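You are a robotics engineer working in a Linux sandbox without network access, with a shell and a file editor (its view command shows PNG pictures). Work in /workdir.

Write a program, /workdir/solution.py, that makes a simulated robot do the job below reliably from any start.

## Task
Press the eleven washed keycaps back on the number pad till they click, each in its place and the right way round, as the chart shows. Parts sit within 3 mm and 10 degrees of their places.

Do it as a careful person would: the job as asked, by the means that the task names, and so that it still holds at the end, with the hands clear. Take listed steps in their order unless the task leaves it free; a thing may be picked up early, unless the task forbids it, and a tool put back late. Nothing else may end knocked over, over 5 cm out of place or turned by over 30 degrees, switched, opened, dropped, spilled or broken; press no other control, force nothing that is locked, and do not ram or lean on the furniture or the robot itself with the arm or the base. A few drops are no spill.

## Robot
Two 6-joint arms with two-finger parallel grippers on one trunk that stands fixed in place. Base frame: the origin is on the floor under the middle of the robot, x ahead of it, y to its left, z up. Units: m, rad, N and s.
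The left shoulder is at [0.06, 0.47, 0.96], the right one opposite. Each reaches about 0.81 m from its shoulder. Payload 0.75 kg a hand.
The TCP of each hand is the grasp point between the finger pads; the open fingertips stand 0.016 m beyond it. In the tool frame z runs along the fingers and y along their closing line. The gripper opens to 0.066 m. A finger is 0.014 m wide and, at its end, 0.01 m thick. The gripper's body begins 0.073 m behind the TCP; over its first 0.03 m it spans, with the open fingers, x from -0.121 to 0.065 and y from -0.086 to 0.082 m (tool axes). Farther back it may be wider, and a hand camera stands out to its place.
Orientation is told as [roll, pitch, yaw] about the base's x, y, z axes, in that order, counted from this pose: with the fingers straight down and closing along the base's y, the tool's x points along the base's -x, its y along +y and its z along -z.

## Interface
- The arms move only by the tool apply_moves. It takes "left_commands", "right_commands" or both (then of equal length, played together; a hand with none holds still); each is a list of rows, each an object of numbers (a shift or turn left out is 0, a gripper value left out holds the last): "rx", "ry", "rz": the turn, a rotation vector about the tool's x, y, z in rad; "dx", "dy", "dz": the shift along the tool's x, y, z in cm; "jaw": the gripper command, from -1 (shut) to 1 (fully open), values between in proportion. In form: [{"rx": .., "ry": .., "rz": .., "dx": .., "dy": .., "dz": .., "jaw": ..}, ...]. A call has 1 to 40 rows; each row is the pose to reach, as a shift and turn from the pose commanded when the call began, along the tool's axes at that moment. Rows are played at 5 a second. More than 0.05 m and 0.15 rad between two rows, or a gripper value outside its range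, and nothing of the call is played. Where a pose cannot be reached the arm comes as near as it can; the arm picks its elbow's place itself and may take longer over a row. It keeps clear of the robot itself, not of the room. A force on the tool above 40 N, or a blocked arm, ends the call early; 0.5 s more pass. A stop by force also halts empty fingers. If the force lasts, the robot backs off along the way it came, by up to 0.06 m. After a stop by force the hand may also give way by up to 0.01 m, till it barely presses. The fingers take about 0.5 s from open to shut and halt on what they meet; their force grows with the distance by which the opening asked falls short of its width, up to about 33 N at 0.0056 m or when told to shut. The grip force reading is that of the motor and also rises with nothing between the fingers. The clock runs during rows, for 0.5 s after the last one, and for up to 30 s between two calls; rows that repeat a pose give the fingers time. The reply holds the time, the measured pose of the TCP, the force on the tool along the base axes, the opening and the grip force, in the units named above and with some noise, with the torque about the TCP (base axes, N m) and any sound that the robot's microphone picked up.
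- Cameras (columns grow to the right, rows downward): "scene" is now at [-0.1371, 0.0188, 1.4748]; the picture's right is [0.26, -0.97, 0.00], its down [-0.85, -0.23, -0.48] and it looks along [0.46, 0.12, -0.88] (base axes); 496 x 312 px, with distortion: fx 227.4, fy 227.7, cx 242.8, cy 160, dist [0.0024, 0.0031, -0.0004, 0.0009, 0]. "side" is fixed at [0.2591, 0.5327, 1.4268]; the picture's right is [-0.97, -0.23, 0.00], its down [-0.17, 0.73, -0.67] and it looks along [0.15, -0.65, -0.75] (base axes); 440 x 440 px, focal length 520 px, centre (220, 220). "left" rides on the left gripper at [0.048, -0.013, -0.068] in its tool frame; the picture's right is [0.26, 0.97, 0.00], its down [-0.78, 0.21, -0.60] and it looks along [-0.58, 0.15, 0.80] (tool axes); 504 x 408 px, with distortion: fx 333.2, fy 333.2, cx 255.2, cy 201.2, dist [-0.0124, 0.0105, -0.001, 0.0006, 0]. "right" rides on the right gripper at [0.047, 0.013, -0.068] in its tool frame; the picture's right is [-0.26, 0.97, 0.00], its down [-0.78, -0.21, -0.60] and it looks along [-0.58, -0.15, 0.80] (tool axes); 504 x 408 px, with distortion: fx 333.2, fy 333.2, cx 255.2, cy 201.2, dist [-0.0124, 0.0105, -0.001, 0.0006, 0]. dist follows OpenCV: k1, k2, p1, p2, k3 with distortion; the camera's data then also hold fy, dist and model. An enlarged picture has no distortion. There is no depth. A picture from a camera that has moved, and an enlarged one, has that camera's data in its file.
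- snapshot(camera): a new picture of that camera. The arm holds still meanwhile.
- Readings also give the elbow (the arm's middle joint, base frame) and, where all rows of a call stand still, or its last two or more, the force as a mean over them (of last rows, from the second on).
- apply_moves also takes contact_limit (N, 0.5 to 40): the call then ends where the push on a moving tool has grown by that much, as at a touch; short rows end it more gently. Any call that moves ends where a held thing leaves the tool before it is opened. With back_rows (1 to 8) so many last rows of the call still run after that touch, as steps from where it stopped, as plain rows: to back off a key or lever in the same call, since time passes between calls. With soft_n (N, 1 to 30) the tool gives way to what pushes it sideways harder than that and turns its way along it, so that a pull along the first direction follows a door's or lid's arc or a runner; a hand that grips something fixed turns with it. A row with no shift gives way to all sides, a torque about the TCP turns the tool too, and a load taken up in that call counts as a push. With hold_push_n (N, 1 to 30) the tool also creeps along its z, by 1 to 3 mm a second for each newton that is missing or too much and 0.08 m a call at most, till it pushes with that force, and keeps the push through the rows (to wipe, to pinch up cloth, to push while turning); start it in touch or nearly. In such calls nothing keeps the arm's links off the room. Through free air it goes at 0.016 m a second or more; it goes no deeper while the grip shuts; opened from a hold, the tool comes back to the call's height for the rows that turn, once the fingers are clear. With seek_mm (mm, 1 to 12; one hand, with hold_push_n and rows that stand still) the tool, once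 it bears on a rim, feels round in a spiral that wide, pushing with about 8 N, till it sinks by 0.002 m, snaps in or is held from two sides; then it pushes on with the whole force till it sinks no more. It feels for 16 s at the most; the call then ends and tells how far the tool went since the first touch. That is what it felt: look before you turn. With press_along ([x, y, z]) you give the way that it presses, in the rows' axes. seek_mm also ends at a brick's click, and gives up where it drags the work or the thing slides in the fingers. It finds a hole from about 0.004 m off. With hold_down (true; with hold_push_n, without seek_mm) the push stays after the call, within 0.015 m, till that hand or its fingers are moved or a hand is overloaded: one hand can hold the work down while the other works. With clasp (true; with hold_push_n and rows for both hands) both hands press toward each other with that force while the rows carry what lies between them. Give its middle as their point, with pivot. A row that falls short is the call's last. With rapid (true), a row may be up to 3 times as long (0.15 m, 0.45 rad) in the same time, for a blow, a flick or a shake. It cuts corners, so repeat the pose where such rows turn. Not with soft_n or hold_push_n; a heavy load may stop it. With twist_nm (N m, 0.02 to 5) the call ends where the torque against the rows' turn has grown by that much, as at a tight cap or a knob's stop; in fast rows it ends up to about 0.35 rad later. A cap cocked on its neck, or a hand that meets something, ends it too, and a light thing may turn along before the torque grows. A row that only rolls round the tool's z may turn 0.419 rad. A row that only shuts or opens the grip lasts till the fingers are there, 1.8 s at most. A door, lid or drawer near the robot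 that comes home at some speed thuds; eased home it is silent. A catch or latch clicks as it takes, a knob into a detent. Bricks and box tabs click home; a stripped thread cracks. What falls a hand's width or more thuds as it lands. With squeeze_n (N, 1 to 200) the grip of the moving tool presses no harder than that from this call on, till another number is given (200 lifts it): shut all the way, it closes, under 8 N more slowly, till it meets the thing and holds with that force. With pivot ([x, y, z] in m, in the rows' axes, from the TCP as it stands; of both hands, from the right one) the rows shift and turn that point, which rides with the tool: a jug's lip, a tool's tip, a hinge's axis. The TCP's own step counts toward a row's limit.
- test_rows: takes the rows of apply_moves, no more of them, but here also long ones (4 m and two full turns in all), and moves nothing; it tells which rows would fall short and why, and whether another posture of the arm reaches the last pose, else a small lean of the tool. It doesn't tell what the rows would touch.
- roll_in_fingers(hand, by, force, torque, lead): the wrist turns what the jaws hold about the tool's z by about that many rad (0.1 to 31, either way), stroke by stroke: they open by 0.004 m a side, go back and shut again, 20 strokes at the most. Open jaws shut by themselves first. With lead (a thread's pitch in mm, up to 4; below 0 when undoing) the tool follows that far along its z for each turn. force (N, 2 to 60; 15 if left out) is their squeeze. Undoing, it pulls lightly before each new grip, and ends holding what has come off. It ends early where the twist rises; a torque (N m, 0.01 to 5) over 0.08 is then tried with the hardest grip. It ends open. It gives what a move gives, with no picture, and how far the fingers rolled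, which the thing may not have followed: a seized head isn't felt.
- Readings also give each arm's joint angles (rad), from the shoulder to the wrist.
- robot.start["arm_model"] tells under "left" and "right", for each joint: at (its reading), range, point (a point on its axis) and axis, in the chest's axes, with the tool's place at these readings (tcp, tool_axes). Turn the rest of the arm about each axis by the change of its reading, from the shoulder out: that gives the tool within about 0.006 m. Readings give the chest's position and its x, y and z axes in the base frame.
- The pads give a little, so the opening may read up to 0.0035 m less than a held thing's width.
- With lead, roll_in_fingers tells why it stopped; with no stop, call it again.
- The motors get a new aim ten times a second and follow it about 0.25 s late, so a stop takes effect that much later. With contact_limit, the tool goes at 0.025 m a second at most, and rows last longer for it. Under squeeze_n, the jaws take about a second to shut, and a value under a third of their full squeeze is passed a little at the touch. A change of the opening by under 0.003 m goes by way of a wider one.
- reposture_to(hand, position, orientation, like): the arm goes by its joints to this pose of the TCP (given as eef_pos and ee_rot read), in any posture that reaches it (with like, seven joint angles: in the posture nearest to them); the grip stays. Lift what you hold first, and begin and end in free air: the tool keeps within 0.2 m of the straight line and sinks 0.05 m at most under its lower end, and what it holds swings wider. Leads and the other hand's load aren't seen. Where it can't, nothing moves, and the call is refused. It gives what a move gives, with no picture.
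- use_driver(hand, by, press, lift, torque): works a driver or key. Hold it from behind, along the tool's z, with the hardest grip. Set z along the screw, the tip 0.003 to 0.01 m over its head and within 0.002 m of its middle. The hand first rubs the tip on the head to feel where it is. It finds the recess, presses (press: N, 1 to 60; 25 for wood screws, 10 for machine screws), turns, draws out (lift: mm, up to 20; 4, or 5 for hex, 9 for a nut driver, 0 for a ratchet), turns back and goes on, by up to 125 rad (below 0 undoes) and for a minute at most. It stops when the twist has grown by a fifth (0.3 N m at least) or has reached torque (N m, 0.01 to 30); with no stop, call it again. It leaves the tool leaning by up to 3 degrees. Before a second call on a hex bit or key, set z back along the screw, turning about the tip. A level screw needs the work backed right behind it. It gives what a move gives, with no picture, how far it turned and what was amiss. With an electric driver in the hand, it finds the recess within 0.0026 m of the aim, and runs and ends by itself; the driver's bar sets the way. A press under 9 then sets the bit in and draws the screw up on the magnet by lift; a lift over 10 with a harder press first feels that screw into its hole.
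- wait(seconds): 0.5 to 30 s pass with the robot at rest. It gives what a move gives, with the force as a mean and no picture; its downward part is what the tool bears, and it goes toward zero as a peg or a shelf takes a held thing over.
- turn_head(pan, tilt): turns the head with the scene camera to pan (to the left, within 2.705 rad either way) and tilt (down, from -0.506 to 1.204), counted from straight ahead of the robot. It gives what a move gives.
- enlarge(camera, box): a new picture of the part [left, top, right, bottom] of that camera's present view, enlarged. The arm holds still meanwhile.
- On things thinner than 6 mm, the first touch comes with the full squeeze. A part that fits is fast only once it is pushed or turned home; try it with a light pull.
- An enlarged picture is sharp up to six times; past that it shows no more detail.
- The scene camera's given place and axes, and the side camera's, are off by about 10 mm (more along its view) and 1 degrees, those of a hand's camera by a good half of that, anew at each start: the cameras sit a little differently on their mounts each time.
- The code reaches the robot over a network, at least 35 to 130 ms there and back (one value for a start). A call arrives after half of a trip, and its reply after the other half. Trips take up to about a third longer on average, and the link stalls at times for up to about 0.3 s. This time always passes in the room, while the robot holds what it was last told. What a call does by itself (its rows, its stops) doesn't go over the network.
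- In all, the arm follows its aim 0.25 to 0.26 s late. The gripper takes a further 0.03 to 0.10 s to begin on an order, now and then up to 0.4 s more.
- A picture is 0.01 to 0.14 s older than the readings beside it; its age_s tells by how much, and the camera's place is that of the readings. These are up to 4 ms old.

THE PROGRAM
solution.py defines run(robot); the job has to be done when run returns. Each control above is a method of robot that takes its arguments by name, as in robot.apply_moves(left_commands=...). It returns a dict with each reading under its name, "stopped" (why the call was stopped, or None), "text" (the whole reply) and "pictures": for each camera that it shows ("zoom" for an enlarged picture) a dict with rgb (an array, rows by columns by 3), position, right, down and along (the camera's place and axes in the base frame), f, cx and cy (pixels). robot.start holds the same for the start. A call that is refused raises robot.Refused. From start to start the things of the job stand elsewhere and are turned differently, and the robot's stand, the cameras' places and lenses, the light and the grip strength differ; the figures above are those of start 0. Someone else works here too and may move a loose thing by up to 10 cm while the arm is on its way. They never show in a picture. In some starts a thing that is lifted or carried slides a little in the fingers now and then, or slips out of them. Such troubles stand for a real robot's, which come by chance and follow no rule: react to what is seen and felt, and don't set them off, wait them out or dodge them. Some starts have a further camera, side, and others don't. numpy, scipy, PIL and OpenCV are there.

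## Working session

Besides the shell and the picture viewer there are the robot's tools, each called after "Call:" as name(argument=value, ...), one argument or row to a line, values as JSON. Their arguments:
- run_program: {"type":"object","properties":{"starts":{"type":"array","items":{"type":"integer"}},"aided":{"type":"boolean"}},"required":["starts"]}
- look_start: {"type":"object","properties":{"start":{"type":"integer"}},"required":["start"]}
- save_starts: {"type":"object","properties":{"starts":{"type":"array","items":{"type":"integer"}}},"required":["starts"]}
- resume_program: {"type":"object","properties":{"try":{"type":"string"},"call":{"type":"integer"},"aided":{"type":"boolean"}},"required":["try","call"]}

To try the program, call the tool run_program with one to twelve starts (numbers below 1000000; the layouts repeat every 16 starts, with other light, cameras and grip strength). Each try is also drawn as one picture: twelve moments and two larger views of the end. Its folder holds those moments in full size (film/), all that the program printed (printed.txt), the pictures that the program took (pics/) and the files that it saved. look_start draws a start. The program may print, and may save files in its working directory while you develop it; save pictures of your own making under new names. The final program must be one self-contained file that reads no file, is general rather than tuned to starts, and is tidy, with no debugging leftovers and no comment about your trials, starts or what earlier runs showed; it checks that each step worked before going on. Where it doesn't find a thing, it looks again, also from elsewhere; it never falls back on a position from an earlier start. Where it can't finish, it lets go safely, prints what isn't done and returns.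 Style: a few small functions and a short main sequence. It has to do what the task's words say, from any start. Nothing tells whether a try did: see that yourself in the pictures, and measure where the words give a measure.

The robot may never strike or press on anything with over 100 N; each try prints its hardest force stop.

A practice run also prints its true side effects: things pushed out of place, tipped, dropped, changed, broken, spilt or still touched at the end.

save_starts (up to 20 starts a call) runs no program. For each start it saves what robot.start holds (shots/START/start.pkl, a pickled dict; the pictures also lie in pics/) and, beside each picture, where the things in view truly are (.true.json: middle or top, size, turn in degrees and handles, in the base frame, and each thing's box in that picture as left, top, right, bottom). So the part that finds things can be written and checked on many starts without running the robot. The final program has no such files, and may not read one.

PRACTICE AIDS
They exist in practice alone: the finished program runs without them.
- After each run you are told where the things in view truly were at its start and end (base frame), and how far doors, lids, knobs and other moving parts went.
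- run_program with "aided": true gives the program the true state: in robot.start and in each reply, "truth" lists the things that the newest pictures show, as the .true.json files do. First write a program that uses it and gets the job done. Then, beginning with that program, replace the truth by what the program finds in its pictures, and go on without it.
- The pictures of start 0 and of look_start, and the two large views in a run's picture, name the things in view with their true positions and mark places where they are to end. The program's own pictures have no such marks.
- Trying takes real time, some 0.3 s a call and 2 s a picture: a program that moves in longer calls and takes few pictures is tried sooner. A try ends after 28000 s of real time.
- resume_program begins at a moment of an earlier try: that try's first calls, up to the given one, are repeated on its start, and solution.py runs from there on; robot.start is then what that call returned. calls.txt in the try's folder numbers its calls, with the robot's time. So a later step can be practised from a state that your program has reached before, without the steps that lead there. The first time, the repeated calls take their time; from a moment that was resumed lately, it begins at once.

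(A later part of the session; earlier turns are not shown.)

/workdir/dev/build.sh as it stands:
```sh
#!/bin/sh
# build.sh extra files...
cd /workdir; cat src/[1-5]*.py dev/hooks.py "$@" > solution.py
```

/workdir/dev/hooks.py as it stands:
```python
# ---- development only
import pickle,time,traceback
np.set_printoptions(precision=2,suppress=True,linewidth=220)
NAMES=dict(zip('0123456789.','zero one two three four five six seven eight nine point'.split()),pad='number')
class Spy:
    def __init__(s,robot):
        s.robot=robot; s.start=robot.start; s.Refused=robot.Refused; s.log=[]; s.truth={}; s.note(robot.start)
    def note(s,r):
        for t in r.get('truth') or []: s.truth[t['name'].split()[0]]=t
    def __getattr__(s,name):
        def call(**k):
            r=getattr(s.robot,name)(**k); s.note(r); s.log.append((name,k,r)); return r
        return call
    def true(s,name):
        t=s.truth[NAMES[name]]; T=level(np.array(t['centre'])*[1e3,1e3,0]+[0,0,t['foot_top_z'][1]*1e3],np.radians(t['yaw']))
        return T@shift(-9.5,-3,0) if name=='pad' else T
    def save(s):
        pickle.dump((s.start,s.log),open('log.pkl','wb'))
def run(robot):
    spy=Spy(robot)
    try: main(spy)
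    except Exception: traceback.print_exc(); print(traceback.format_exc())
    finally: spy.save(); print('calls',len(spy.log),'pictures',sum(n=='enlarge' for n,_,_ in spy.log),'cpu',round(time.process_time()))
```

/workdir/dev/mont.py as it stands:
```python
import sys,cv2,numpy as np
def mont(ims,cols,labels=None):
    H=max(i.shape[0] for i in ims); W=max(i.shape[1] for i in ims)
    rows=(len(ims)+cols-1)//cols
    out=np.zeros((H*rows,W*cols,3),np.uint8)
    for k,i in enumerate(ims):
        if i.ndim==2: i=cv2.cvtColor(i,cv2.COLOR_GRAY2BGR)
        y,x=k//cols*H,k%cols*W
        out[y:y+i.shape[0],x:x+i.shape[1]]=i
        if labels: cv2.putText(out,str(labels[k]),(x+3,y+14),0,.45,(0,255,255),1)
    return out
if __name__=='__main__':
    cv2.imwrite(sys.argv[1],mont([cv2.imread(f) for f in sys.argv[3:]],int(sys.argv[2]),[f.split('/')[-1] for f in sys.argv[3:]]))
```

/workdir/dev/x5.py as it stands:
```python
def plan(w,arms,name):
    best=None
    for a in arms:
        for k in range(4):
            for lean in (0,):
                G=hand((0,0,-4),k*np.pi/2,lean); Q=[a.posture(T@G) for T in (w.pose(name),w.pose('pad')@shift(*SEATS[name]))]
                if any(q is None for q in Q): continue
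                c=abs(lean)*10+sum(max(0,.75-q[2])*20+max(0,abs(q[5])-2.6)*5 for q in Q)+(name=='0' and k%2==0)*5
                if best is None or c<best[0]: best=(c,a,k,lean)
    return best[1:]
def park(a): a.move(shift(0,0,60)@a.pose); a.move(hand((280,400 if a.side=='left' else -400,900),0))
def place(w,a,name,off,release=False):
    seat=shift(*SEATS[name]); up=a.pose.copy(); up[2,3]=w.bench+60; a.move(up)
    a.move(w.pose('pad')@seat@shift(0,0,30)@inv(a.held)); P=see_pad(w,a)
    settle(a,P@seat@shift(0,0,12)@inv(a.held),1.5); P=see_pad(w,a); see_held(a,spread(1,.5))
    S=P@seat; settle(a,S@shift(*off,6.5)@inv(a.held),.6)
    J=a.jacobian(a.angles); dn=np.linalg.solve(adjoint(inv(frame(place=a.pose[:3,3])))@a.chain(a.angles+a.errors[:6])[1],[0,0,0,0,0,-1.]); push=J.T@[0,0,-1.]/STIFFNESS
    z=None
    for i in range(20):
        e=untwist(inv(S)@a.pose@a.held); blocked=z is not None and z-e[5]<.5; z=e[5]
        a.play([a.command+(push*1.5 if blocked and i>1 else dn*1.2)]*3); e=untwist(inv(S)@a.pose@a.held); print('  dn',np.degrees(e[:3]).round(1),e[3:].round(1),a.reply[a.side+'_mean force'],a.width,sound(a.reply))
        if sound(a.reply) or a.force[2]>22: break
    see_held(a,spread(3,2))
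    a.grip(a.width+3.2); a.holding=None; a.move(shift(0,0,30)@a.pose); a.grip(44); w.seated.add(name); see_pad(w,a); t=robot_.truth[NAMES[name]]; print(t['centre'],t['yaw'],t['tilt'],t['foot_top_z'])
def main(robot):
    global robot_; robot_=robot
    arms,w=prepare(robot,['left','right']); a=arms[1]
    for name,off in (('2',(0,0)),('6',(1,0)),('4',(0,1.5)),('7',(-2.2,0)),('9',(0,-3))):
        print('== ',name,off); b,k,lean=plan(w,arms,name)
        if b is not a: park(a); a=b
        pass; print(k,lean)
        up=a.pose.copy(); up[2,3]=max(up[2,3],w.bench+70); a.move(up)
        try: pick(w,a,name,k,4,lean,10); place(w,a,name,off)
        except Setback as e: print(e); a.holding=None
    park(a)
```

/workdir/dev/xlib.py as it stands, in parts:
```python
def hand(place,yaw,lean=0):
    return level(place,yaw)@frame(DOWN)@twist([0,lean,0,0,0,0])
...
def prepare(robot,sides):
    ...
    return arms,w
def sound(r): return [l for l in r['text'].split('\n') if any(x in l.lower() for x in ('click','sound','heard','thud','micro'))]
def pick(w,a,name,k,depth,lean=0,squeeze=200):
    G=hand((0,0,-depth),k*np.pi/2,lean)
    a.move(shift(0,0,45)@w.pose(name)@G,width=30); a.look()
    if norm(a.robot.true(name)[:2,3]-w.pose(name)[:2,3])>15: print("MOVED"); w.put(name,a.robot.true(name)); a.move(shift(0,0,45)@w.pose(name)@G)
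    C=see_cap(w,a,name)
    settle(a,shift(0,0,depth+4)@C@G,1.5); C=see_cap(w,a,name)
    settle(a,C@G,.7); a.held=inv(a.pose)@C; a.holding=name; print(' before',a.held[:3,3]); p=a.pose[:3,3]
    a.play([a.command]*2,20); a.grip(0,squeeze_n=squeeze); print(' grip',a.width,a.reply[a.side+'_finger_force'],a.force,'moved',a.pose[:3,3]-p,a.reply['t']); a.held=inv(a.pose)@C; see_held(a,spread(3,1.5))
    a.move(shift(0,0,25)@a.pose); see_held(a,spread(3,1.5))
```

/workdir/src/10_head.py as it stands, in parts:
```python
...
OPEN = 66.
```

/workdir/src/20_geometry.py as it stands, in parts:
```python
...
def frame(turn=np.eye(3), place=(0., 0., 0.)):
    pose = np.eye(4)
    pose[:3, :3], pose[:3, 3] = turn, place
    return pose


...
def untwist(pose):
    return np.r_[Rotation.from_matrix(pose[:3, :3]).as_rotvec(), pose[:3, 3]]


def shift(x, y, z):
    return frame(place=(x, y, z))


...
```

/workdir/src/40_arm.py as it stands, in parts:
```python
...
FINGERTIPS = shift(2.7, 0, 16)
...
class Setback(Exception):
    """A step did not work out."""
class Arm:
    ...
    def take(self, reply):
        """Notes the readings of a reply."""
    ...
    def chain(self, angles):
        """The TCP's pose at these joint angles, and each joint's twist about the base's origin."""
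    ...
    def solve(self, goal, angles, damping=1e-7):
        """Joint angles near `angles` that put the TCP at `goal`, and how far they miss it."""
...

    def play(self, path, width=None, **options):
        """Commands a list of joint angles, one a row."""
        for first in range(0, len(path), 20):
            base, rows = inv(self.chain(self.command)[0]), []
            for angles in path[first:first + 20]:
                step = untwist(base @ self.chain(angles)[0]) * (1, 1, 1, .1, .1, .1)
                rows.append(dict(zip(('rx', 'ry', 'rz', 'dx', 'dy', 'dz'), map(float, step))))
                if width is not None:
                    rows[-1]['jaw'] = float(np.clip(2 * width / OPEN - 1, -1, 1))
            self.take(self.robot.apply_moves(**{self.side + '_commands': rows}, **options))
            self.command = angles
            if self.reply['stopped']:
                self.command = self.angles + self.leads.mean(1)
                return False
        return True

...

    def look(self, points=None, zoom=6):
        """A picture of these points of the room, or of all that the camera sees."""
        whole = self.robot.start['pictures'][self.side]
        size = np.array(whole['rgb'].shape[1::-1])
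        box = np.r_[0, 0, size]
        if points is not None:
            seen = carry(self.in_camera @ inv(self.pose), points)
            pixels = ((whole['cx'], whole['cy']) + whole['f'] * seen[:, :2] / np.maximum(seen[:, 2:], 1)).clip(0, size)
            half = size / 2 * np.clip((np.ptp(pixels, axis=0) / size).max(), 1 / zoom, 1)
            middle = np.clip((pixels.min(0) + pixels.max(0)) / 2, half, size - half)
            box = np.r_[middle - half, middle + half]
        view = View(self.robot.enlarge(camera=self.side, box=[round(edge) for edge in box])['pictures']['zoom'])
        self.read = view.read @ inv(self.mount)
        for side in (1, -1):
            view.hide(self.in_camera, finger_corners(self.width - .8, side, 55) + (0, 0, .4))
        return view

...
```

View /workdir/runs/015_start7/film.png

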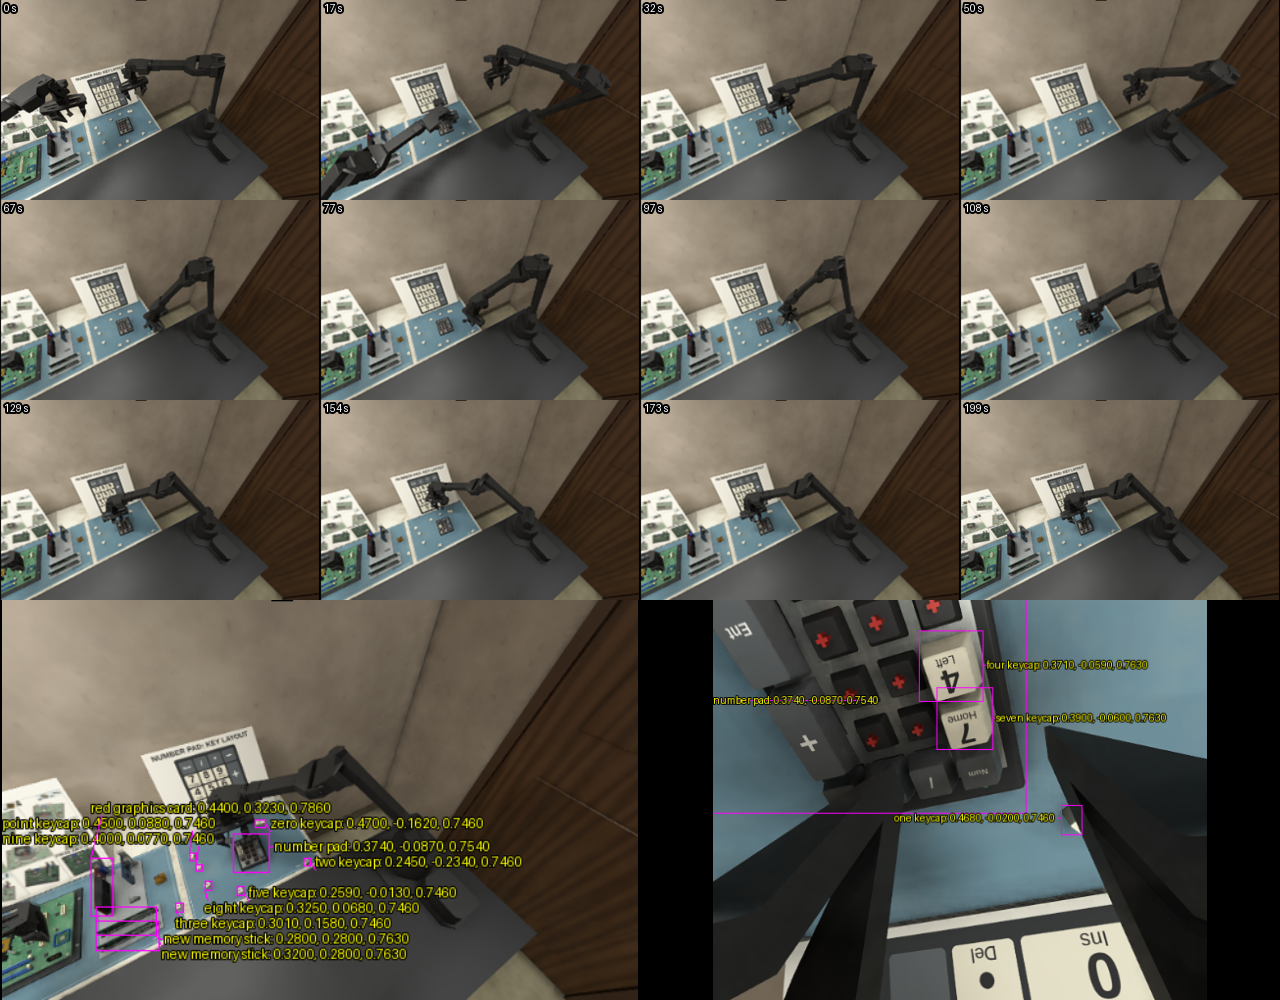

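```bash
cd /workdir; python3 - <<'E'
import pickle
st,L=pickle.load(open('runs/015_start7/log.pkl','rb'))
import re
for i,(n,k,r) in enumerate(L):
    if n!='apply_moves': continue
    x=[l for l in r['text'].split('\n') if not re.match('(left|right)[_ ](eef|ee_|ft_|mean|torq|width|finger|joint|elbow)|chest|head|t:',l)]
    if x: print(i,r['t'],r['right_eef_pos'],r['right_width'],x)
for i in range(52,68):
    n,k,r=L[i]
    if n=='apply_moves': print(i,len(k['right_commands']),r['right_eef_pos'],r['right_ee_rot'],r['right_width'],[t['centre'] for t in r['truth'] if t['name'].startswith('six')])
E
python3 dev/mont.py out/m.png 4 $(ls runs/015_start7/pics/*zoom.png | sed -n '11,14p;16,19p')
```

```text
42 75.6 [0.2468, -0.2422, 0.7799] 0.0003 ['stopped in row 3 (right hand): the held thing left the tool; the commanded pose is now the measured one']
60 101.8 [0.3281, -0.2406, 0.8207] 0.0065 ['stopped in row 4 (right hand): the held thing left the tool; the commanded pose is now the measured one']
61 102.9 [0.3268, -0.2417, 0.8289] 0.0 ['heard: thud, thud']
94 145.8 [0.3781, -0.0629, 0.7805] 0.0146 ['heard: snap']
134 195.0 [0.3961, -0.0639, 0.7794] 0.0152 ['heard: snap']
52 6 [0.3148, -0.2511, 0.7656] [0.028, -0.019, 2.046] 0.0302 [[0.315, -0.248, 0.746]]
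53 6 [0.3153, -0.2511, 0.7653] [0.028, -0.017, 2.042] 0.0302 [[0.315, -0.248, 0.746]]
54 2 [0.315, -0.2506, 0.7649] [0.026, -0.02, 2.042] 0.0199 [[0.315, -0.248, 0.746]]
55 2 [0.3147, -0.2504, 0.7648] [0.026, -0.018, 2.04] 0.0142 [[0.315, -0.248, 0.746]]
57 3 [0.3191, -0.2491, 0.7919] [0.016, -0.016, 2.044] 0.0142 [[0.32, -0.247, 0.773]]
59 3 [0.3242, -0.2467, 0.8183] [0.005, -0.019, 2.04] 0.0142 [[0.326, -0.244, 0.8]]
60 20 [0.3281, -0.2406, 0.8207] [0.0, -0.021, 1.885] 0.0065 [[0.263, -0.448, 0.072]]
61 2 [0.3268, -0.2417, 0.8289] [0.004, -0.022, 1.894] 0.0 [[0.246, -0.73, 0.012]]
62 20 [0.28, -0.1174, 0.8129] [0.009, 0.04, 0.056] 0.0302 [[0.241, -0.718, 0.008]]
63 8 [0.2628, -0.0725, 0.8039] [-0.037, 0.045, -0.59] 0.0302 [[0.241, -0.718, 0.008]]
66 7 [0.2612, -0.0733, 0.7681] [-0.033, 0.045, -0.573] 0.0302 [[0.241, -0.718, 0.008]]
67 7 [0.2667, -0.0712, 0.7731] [-0.028, 0.024, -0.581] 0.0302 [[0.241, -0.718, 0.008]]
```

View /workdir/out/m.png

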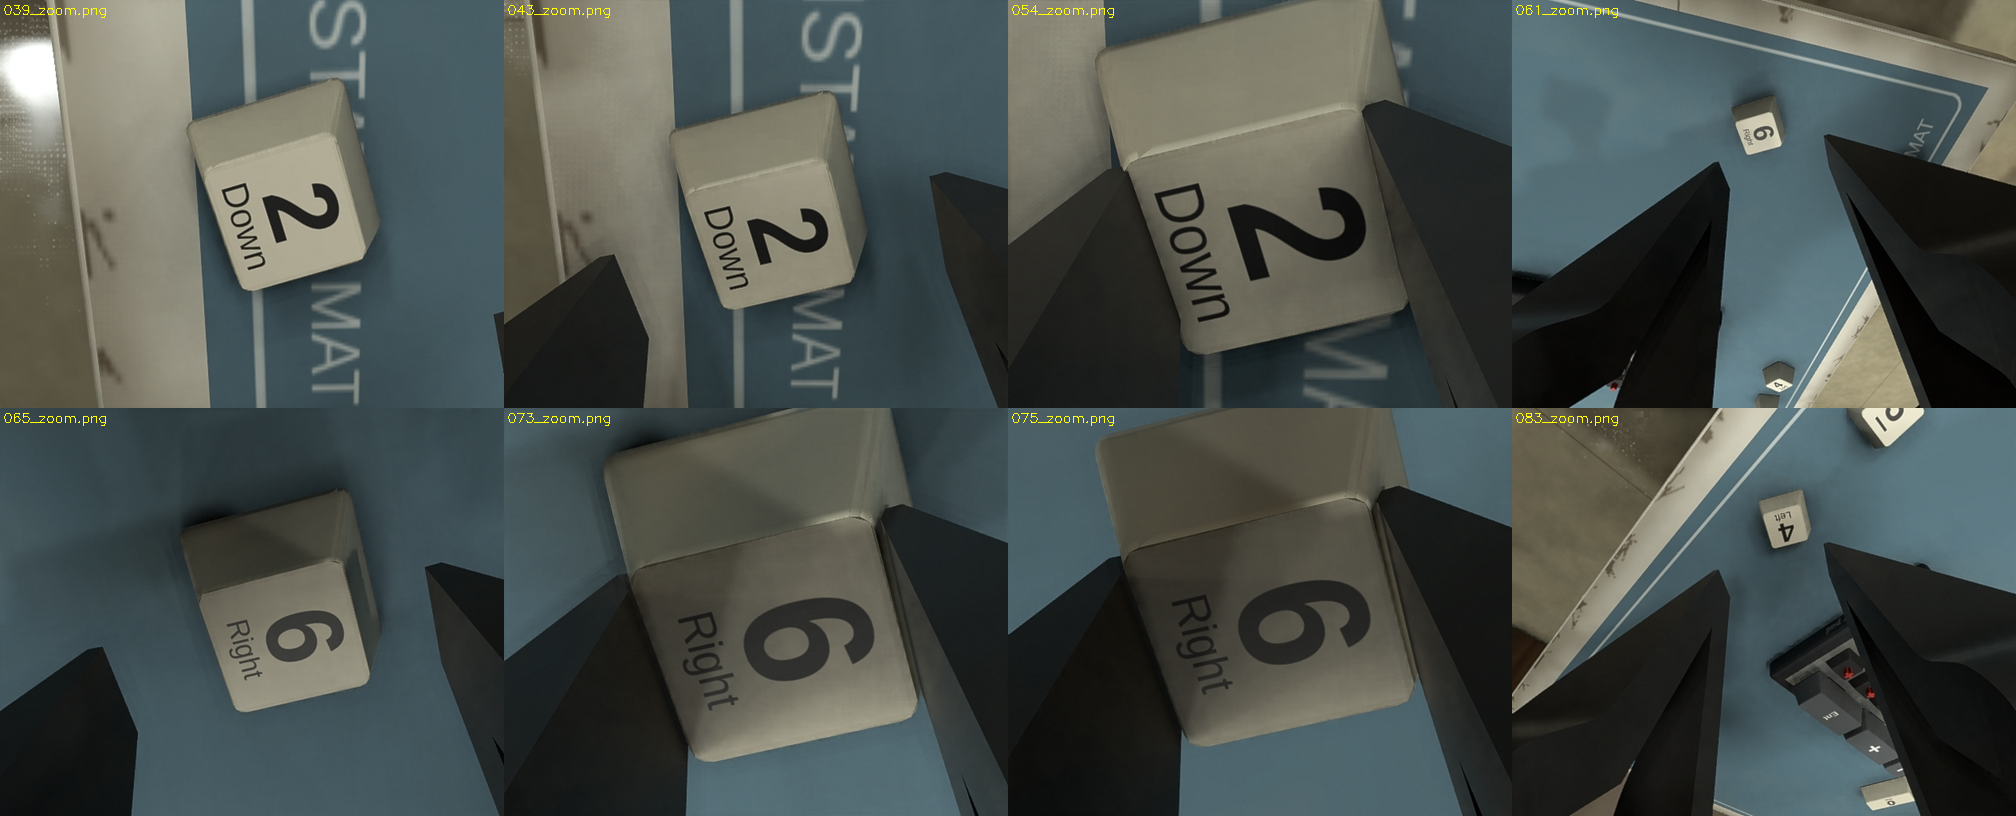

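```bash
cd /workdir; python3 - <<'E'
s=open('src/40_arm.py').read()
a=s.index("    def play(self"); b=s.index("    def look(self")
s=s[:a]+'''    def play(self, commands, width=None, **options):
        """Commands a list of joint angles, one a row, and raises if the arm is stopped."""
        steps, last = [], self.command
        for angles in commands:
            change = untwist(inv(self.chain(last)[0]) @ self.chain(angles)[0])
            count = int(max(norm(change[:3]) / .14, norm(change[3:]) / 42)) + 1
            steps += [last + (angles - last) * part / count for part in range(1, count + 1)]
            last = angles
        for first in range(0, len(steps), 20):
            base, rows = inv(self.chain(self.command)[0]), []
            for angles in steps[first:first + 20]:
                row = untwist(base @ self.chain(angles)[0]) * (1, 1, 1, .1, .1, .1)
                rows.append(dict(zip(('rx', 'ry', 'rz', 'dx', 'dy', 'dz'), row.round(6).tolist())))
                if width is not None:
                    rows[-1]['jaw'] = float(np.clip(2 * width / OPEN - 1, -1, 1))
            self.take(self.robot.apply_moves(**{self.side + '_commands': rows}, **options))
            self.command = self.angles if self.reply['stopped'] else angles
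            if self.reply['stopped']:
                raise Setback(self.reply['stopped'])

    def led(self, angles, way):
        """The command that brings the joints to `angles` when they turn that way, or holds them there."""
        return angles + self.leads.mean(1) + np.ptp(self.leads, axis=1) / 2 * np.clip(way / 5e-4, -1, 1)

    def line(self, start, goal, pace):
        """Postures that take the TCP straight from one posture to another, `pace` mm a row."""
        here, there = self.chain(start)[0], self.chain(goal)[0]
        turn = max(norm(untwist(inv(here) @ there)[:3]), *np.abs(goal - start))
        count = int(max(norm(there[:3, 3] - here[:3, 3]) / pace, turn / .12)) + 1
        path = []
        for part in np.arange(1, count) / count:
            angles = start + part * (goal - start)
            pose = frame(self.chain(angles)[0][:3, :3], here[:3, 3] + part * (there - here)[:3, 3])
            straight, miss = self.solve(pose, angles)
            path.append(straight if miss < 1 else angles)
        return path + [goal]

    def follow(self, postures, pace=25, width=None):
        """Goes through postures on straight lines, first taking up the joints' slack at each turn."""
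        commands, last = [], self.angles
        for posture in postures:
            for n, angles in enumerate(self.line(last, posture, pace)):
                commands += [self.led(last, angles - last)] * (n == 0) + [self.led(angles, angles - last)]
                last = angles
        self.play(commands + commands[-1:], width)

    def reach(self, pose):
        angles = self.posture(pose, self.angles if norm(untwist(inv(self.pose) @ pose)[:3]) < .5 else None)
        if angles is None:
            raise Setback('out of reach')
        return angles

    def move(self, *poses, pace=25, width=None):
        """Goes to within a few mm of each pose in turn."""
        self.follow([self.reach(pose) for pose in poses], pace, width)

    def jacobian(self, angles):
        """How the fingertips move with each joint."""
        pose, twists = self.chain(angles + self.errors[:6])
        return twists[3:] + np.cross(twists[:3].T, (pose @ FINGERTIPS)[:3, 3]).T

    def run_up(self, angles, drop):
        """A turn of every joint that, in sum, lowers the fingertips by `drop`."""
        way = np.array([3, 0, 10, 0, 0, 10]) / 1000 * min(1, drop / 4)
        jacobian = self.jacobian(angles)
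        way[[1, 3, 4]] = np.linalg.solve(jacobian[:, [1, 3, 4]], (0, 0, -drop) - jacobian @ way)
        return way

    def lower_to(self, pose, trust=.7, drop=5, pace=25, width=None):
        """Comes down onto a pose, always with the same run-up, so that friction takes the same toll."""
        angles = self.reach(pose)
        self.follow([angles - self.run_up(angles, drop), angles], pace, width)
        self.leads += trust * (angles - self.angles)[:, None]
        return pose[:3, 3] - self.pose[:3, 3]

    def settle(self, pose, within, tries=6, **options):
        """Lowers the fingertips onto a pose until the readings show them there."""
        for attempt in range(tries):
            if norm(self.lower_to(pose, .9 if attempt == 0 else .55, **options) * (1, 1, .7)) < within:
                break

    def grip(self, width, **options):
        """Works the fingers while the joints rest in the middle of their slack."""
        self.play([self.led(self.angles, np.zeros(6))] * 2, width, **options)

'''+s[b:]
open('src/40_arm.py','w').write(s)
s=open('dev/xlib.py').read()
s=s.replace("a.play([a.command]*2,20); a.grip(0","a.grip(0").replace("if any(x in l.lower() for x in ('click','sound','heard','thud','micro'))","if l.startswith('heard')").replace("settle(a,C@G,.7)","settle(a,C@G,1)").replace("width=30","width=26")
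open('dev/xlib.py','w').write(s)
s=open('dev/x5.py').read()
s=s[:s.index("def main")].replace("def plan(w,arms,name)","def plan(w,arms,name,ks=range(4))").replace("for k in range(4)","for k in ks").replace("range(20)","range(14)").replace("push*1.5","push*2.5").replace("dn*1.2","dn*1.5")
s=s.replace("a.grip(a.width+3.2); a.holding=None; a.move(shift(0,0,30)@a.pose)","a.grip(a.width+3.2); print(' opened',a.width,a.reply[a.side+'_finger_force']); a.holding=None; a.move(shift(0,0,30)@a.pose,pace=10)")
open('dev/x5lib.py','w').write(s)
E
cat > dev/x6.py <<'E'
def probe(robot,a):
    base=inv(a.chain(a.command)[0]); shown=0
    def ok(x,y,z,yaw):
        nonlocal shown
        row=untwist(base@hand((x,y,z),yaw))*(1,1,1,.1,.1,.1); r=robot.test_rows(right_commands=[dict(zip(('rx','ry','rz','dx','dy','dz'),row.tolist()))])
        return r['text']
    for x,y,z,yaw in ((245,-240,760,-1.3),(245,-240,775,-1.3),(265,-240,760,-1.57),(285,-240,760,-1.57),(305,-240,760,-1.57),(245,-240,760,0),(265,-240,760,0),(245,-100,760,0),(245,-100,760,-1.57)): print(x,y,z,yaw,ok(x,y,z,yaw)[:260])
def main(robot):
    global robot_; robot_=robot
    arms,w=prepare(robot,['right']); a=arms[1]; probe(robot,a)
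    for name,off,ks in (('6',(0,0),(1,3)),('4',(0,2.5),(1,3)),('5',(0,0),(1,3)),('2',(2.5,0),(0,2)),('1',(0,0),(0,1,2,3))):
        try:
            print('== ',name,off); b,k,lean=plan(w,[a],name,ks); print(k,lean)
            up=a.pose.copy(); up[2,3]=max(up[2,3],w.bench+70); a.move(up)
            pick(w,a,name,k,6.5,lean,5); place(w,a,name,off)
        except (Setback,TypeError) as e: print(e); a.holding=None
    park(a)
E
dev/build.sh dev/xlib.py dev/x5lib.py dev/x6.py
```

```text
(no output)
```

Call:
run_program(
  starts=[7,8],
  aided=true,
)

```text
start 7: the program ran to its end; ended at 185 s after 153 calls; force stops 0; side effects: none; picture: runs/016_start7/film.png
truly, at the start (base frame, m): number pad middle [0.374, -0.084, 0.754], turned -94.0 degrees; nine keycap middle [0.4, 0.077, 0.746], turned -97.0 degrees; eight keycap middle [0.325, 0.068, 0.746], turned -68.0 degrees; seven keycap middle [0.481, -0.091, 0.746], turned -126.0 degrees; six keycap middle [0.315, -0.248, 0.746], turned 119.0 degrees; five keycap middle [0.259, -0.013, 0.746], turned -2.0 degrees; four keycap middle [0.261, -0.062, 0.746], turned -121.0 degrees; three keycap middle [0.301, 0.158, 0.746], turned 177.0 degrees; two keycap middle [0.26, -0.17, 0.746], turned -74.0 degrees; one keycap middle [0.468, -0.02, 0.746], turned -58.0 degrees; point keycap middle [0.45, 0.088, 0.746], turned 165.0 degrees; zero keycap middle [0.47, -0.162, 0.746], turned -106.0 degrees; small gold heatsink middle [0.418, 0.19, 0.747], turned -82.0 degrees; new memory stick middle [0.32, 0.28, 0.763], turned -90.0 degrees; new clock cell middle [0.383, 0.264, 0.758], turned -90.0 degrees; new memory stick middle [0.28, 0.28, 0.763], turned -90.0 degrees
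truly, at the end (base frame, m): number pad middle [0.373, -0.087, 0.754], turned -94.0 degrees; nine keycap middle [0.4, 0.077, 0.746], turned -97.0 degrees; eight keycap middle [0.325, 0.068, 0.746], turned -68.0 degrees; seven keycap middle [0.481, -0.091, 0.746], turned -126.0 degrees; six keycap middle [0.368, -0.087, 0.763], turned -94.0 degrees; five keycap middle [0.045, -0.176, 0.054], turned 16.0 degrees; four keycap middle [0.371, -0.058, 0.763], turned -94.0 degrees; three keycap middle [0.301, 0.158, 0.746], turned 177.0 degrees; two keycap middle [0.351, -0.076, 0.763], turned -93.0 degrees; one keycap middle [0.468, -0.02, 0.746], turned -58.0 degrees; point keycap middle [0.45, 0.088, 0.746], turned 165.0 degrees; zero keycap middle [0.47, -0.162, 0.746], turned -106.0 degrees; new memory stick middle [0.28, 0.28, 0.763], turned -90.0 degrees; new memory stick middle [0.32, 0.28, 0.763], turned -90.0 degrees; red graphics card middle [0.44, 0.323, 0.786], turned -90.0 degrees; new clock cell middle [0.383, 0.264, 0.758], turned -90.0 degrees
 -0.7  0.2] moved [-0.29 -0.43 -0.2 ] 131.5
 held 0.996 [ 0.12 -0.69 -0.  ] [-0.56  0.21  0.25] sd [0.1  0.44 0.7 ] in hand [ 0.19  0.18 -6.72] w 15.5
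 held 0.0 [-0.  0.  0.] [0. 0. 0.] sd [1.5 1.5 1.5] in hand [ 0.19  0.18 -6.72] w 13.899999999999999
stopped in row 3 (right hand): the held thing left the tool; the commanded pose is now the measured one
==  2 (2.5, 0)
0 0
 cap 2 0.998 surprise 0.3 [0.09 0.08 0.22] [1.5  3.49 0.4 ] sd [0.27 0.06 0.66]
 settle [-2.1 -7.2 -5.9] [-0.9 -0.7 -1.4] leads [ 3. -1.  7. -3.  8. 12.]
 cap 2 0.997 surprise 0.5 [-0.    0.01 -0.05] [-0.17  0.21  0.04] sd [0.21 0.06 0.38]
 settle [-0.3 -0.5 -0.9] leads [ 3.  2.  7. -5.  9. 13.]
 before [-0.39 -0.41 -5.58]
 grip 15.100000000000001 5.7 [1.4 0.5 0.3] moved [ 0.11 -0.01  0.  ] 148.6
 held 0.998 [ 0.92 -0.02  0.24] [1.29 0.4  0.54] sd [0.25 0.06 0.39] in hand [-1.65 -0.11 -6.11] w 15.100000000000001
 held 0.997 [ 0.12 -0.01  0.06] [-0.    0.    0.01] sd [0.25 0.07 0.39] in hand [-1.65 -0.11 -6.12] w 15.100000000000001
 pad 12 0.95 sc 7.9 surprise 0.7 [-0.05 -0.14 -0.08] [ 0.97 -0.17 -0.78] sd [0.07 0.04 0.16]
 settle [ 0.7 -0.4  0.7] leads [ 1. -2. 12. -3.  3.  8.]
 pad 10 0.95 sc 7.0 surprise 1.0 [ 0.06 -0.01 -0.01] [ 0.06  0.24 -0.35] sd [0.06 0.04 0.12]
 held 0.855 [ 0.5  -0.16 -0.53] [-0.46 -0.56 -0.33] sd [0.26 0.1  0.4 ] in hand [-1.18 -0.66 -5.78] w 15.100000000000001
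 settle [-0.1  0.6 -0.8] [0.3 0.  0.3] leads [ 2.  1.  8. -3.  4. 12.]
  dn [0.1 0.1 0.2] [ 1.8 -0.3  5.7] [0.43, -0.11, 2.77] 15.100000000000001 []
  dn [0.1 0.2 0.2] [ 1.1 -0.7  4.7] [-0.46, 0.0, 4.36] 14.5 []
  dn [0.2 0.2 0.4] [ 0.5 -0.8  4. ] [-0.43, -0.44, 5.06] 14.4 []
  dn [0.3 0.4 0.4] [-0.1 -0.6  3.5] [-0.7, -0.09, 5.48] 14.8 []
  dn [0.3 0.4 0.2] [-0.5 -0.7  2.5] [-1.79, -0.95, 8.23] 14.7 []
  dn [0.3 0.4 0.2] [-0.8 -0.7  2.3] [-2.78, -2.59, 10.24] 14.7 []
  dn [0.5 0.7 0.3] [-1.7 -0.5  1.3] [1.12, 2.23, 11.81] 15.2 []
  dn [0.4 0.7 0.3] [-1.7 -0.9  1. ] [0.87, 2.6, 12.43] 15.2 []
  dn [0.4 0.6 0.4] [-2.4 -1.4 -0.6] [-0.28, 1.89, 12.24] 15.9 []
  dn [0.4 0.6 0.4] [-2.4 -1.4 -0.7] [0.25, 2.16, 12.63] 16.0 []
  dn [0.7 0.7 0.4] [-2.5 -0.9 -1.5] [0.11, 2.22, 15.6] 16.0 ['heard: snap']
 held 0.0 [-0.  0. -0.] [0. 0. 0.] sd [2. 2. 2.] in hand [-1.18 -0.66 -5.78] w 16.0
 opened 19.7 0.4
 pad 13 0.93 sc 8.6 surprise 4.0 [0.01 0.16 0.18] [ 1.11 -0.89  0.19] sd [0.06 0.03 0.11]
[0.351, -0.076, 0.763] -93.0 0 [0.757, 0.769]
==  1 (0, 0)
'NoneType' object is not subscriptable
calls 153 pictures 40 cpu 13

start 8: the program ran to its end; ended at 175 s after 144 calls; force stops 0; side effects: none; picture: runs/016_start8/film.png
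truly, at the start (base frame, m): number pad middle [0.348, -0.07, 0.754], turned -94.0 degrees; nine keycap middle [0.494, -0.005, 0.746], turned 107.0 degrees; eight keycap middle [0.371, 0.203, 0.746], turned 24.0 degrees; seven keycap middle [0.37, -0.169, 0.746], turned -100.0 degrees; six keycap middle [0.275, -0.195, 0.746], turned -54.0 degrees; five keycap middle [0.452, -0.005, 0.746], turned 82.0 degrees; four keycap middle [0.323, -0.177, 0.746], turned -55.0 degrees; three keycap middle [0.294, 0.157, 0.746], turned 131.0 degrees; two keycap middle [0.283, -0.256, 0.746], turned -14.0 degrees; one keycap middle [0.383, 0.065, 0.746], turned 147.0 degrees; point keycap middle [0.426, 0.114, 0.746], turned -109.0 degrees; zero keycap middle [0.496, -0.113, 0.746], turned 124.0 degrees; key layout chart middle [0.647, -0.044, 0.873], turned -89.0 degrees; new memory stick middle [0.28, 0.28, 0.763], turned -90.0 degrees; new memory stick middle [0.32, 0.28, 0.763], turned -90.0 degrees; small gold heatsink middle [0.418, 0.19, 0.747], turned -82.0 degrees
truly, at the end (base frame, m): number pad middle [0.348, -0.07, 0.754], turned -94.0 degrees; nine keycap middle [0.494, -0.005, 0.746], turned 107.0 degrees; eight keycap middle [0.371, 0.203, 0.746], turned 24.0 degrees; seven keycap middle [0.37, -0.169, 0.746], turned -100.0 degrees; six keycap middle [0.343, -0.079, 0.764], turned -87.0 degrees; five keycap middle [0.452, -0.005, 0.746], turned 82.0 degrees; four keycap middle [0.346, -0.041, 0.763], turned -94.0 degrees; three keycap middle [0.294, 0.157, 0.746], turned 131.0 degrees; two keycap middle [0.326, -0.059, 0.763], turned -95.0 degrees; one keycap middle [0.383, 0.065, 0.746], turned 147.0 degrees; point keycap middle [0.426, 0.114, 0.746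], turned -109.0 degrees; zero keycap middle [0.496, -0.113, 0.746], turned 124.0 degrees; new memory stick middle [0.28, 0.28, 0.763], turned -90.0 degrees; new memory stick middle [0.32, 0.28, 0.763], turned -90.0 degrees; red graphics card middle [0.44, 0.323, 0.786], turned -90.0 degrees; new clock cell middle [0.383, 0.264, 0.758], turned -90.0 degrees
7] 14.6 []
  dn [ 0.2 -0.  -0.2] [0.1 0.2 0.6] [-0.18, -0.87, 7.89] 14.6 ['heard: snap']
 held 0.992 [-1.48  1.06  0.06] [-0.33  0.55 -0.03] sd [0.17 0.48 0.75] in hand [ 0.14  0.13 -5.46] w 14.6
 opened 17.7 0.0
 pad 14 0.93 sc 9.5 surprise 2.0 [ 0.    0.   -0.11] [-0.35  0.6   0.19] sd [0.04 0.07 0.12]
[0.346, -0.041, 0.763] -94.0 0 [0.757, 0.769]
==  5 (0, 0)
'NoneType' object is not subscriptable
==  2 (2.5, 0)
0 0
 cap 2 0.998 surprise 0.4 [0.02 0.01 1.29] [0.66 5.62 0.05] sd [0.21 0.07 0.57]
 settle [-2.4 -3.6 -2.6] [0.1 0.4 0.4] leads [  4. -14.   2.   5.   6.   3.]
 cap 2 0.997 surprise 0.8 [ 0.02  0.03 -0.03] [ 0.21 -0.28 -0.3 ] sd [0.19 0.07 0.36]
 settle [ 0.5  1.  -0.7] [-0.6  1.1  0.6] [-0.1  0.4  0.5] leads [  8. -12.  -2.   2.   6.   5.]
 before [ 0.16  0.38 -6.99]
 grip 15.2 8.1 [ 0.9 -0.1 -0.4] moved [-0.08  0.22 -0.2 ] 132.6
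 held 0.994 [-0.2  -0.29  0.11] [ 0.3  -0.04 -0.21] sd [0.26 0.09 0.45] in hand [-0.27  0.15 -6.98] w 15.2
 held 0.993 [-5.28  0.11  0.31] [-0.1   0.66 -0.74] sd [0.24 0.05 0.42] in hand [-0.17  0.81 -6.24] w 15.100000000000001
 pad 12 0.93 sc 7.9 surprise 0.9 [-0.03 -0.05 -0.11] [-1.1  -0.65 -0.45] sd [0.07 0.05 0.18]
 settle [ 1.4 -0.1  1.2] [ 1.4  0.1 -0.3] leads [  6. -13.  -2.  -2.   3.   7.]
 pad 11 0.93 sc 7.0 surprise 0.9 [-0.01 -0.02 -0.13] [0.17 0.26 0.1 ] sd [0.06 0.05 0.14]
 held 0.998 [-0.2   0.01 -0.19] [ 0.1  -0.02 -0.02] sd [0.16 0.03 0.29] in hand [-0.27  0.8  -6.22] w 15.100000000000001
 settle [0.3 1.5 2.2] [-1.4 -0.6 -2.6] [-0.2  0.4 -0.5] [ 0.4 -0.1 -0.8] [ 2.4 -0.   1.9] [ 0.8 -1.7  0.8] leads [  5. -16.  -2.  -4.   1.   8.]
  dn [ 0.3  0.2 -0.1] [0.9 0.5 5.5] [0.66, 0.96, 1.63] 15.100000000000001 []
  dn [ 0.3  0.2 -0.1] [1.2 0.3 4.7] [1.12, 0.95, 1.62] 15.100000000000001 []
  dn [ 0.2  0.2 -0.1] [1.1 0.1 2. ] [-0.15, -0.36, 1.93] 15.100000000000001 []
  dn [0.3 0.2 0. ] [1.  0.3 1.8] [-0.78, -1.38, 4.25] 15.100000000000001 []
  dn [ 0.4  0.3 -0. ] [0.7 0.5 1.7] [0.59, -0.3, 7.38] 15.100000000000001 []
  dn [ 0.3  0.3 -0.2] [0.6 0.3 1.6] [0.6, -0.99, 9.81] 15.100000000000001 []
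  dn [ 0.3  0.3 -0.2] [ 1.4  0.2 -1. ] [0.82, -0.41, 10.31] 15.7 ['heard: snap']
 held 0.998 [ 0.24 -0.16 -0.18] [-0.45 -0.    1.63] sd [0.22 0.04 0.39] in hand [ 0.18  0.96 -7.84] w 15.7
 opened 18.5 0.1
 pad 14 0.73 sc 8.8 surprise 1.3 [ 0.1  -0.   -0.02] [-0.13 -0.38  0.22] sd [0.05 0.03 0.12]
[0.326, -0.059, 0.763] -95.0 0 [0.757, 0.769]
==  1 (0, 0)
'NoneType' object is not subscriptable
calls 144 pictures 35 cpu 13
```

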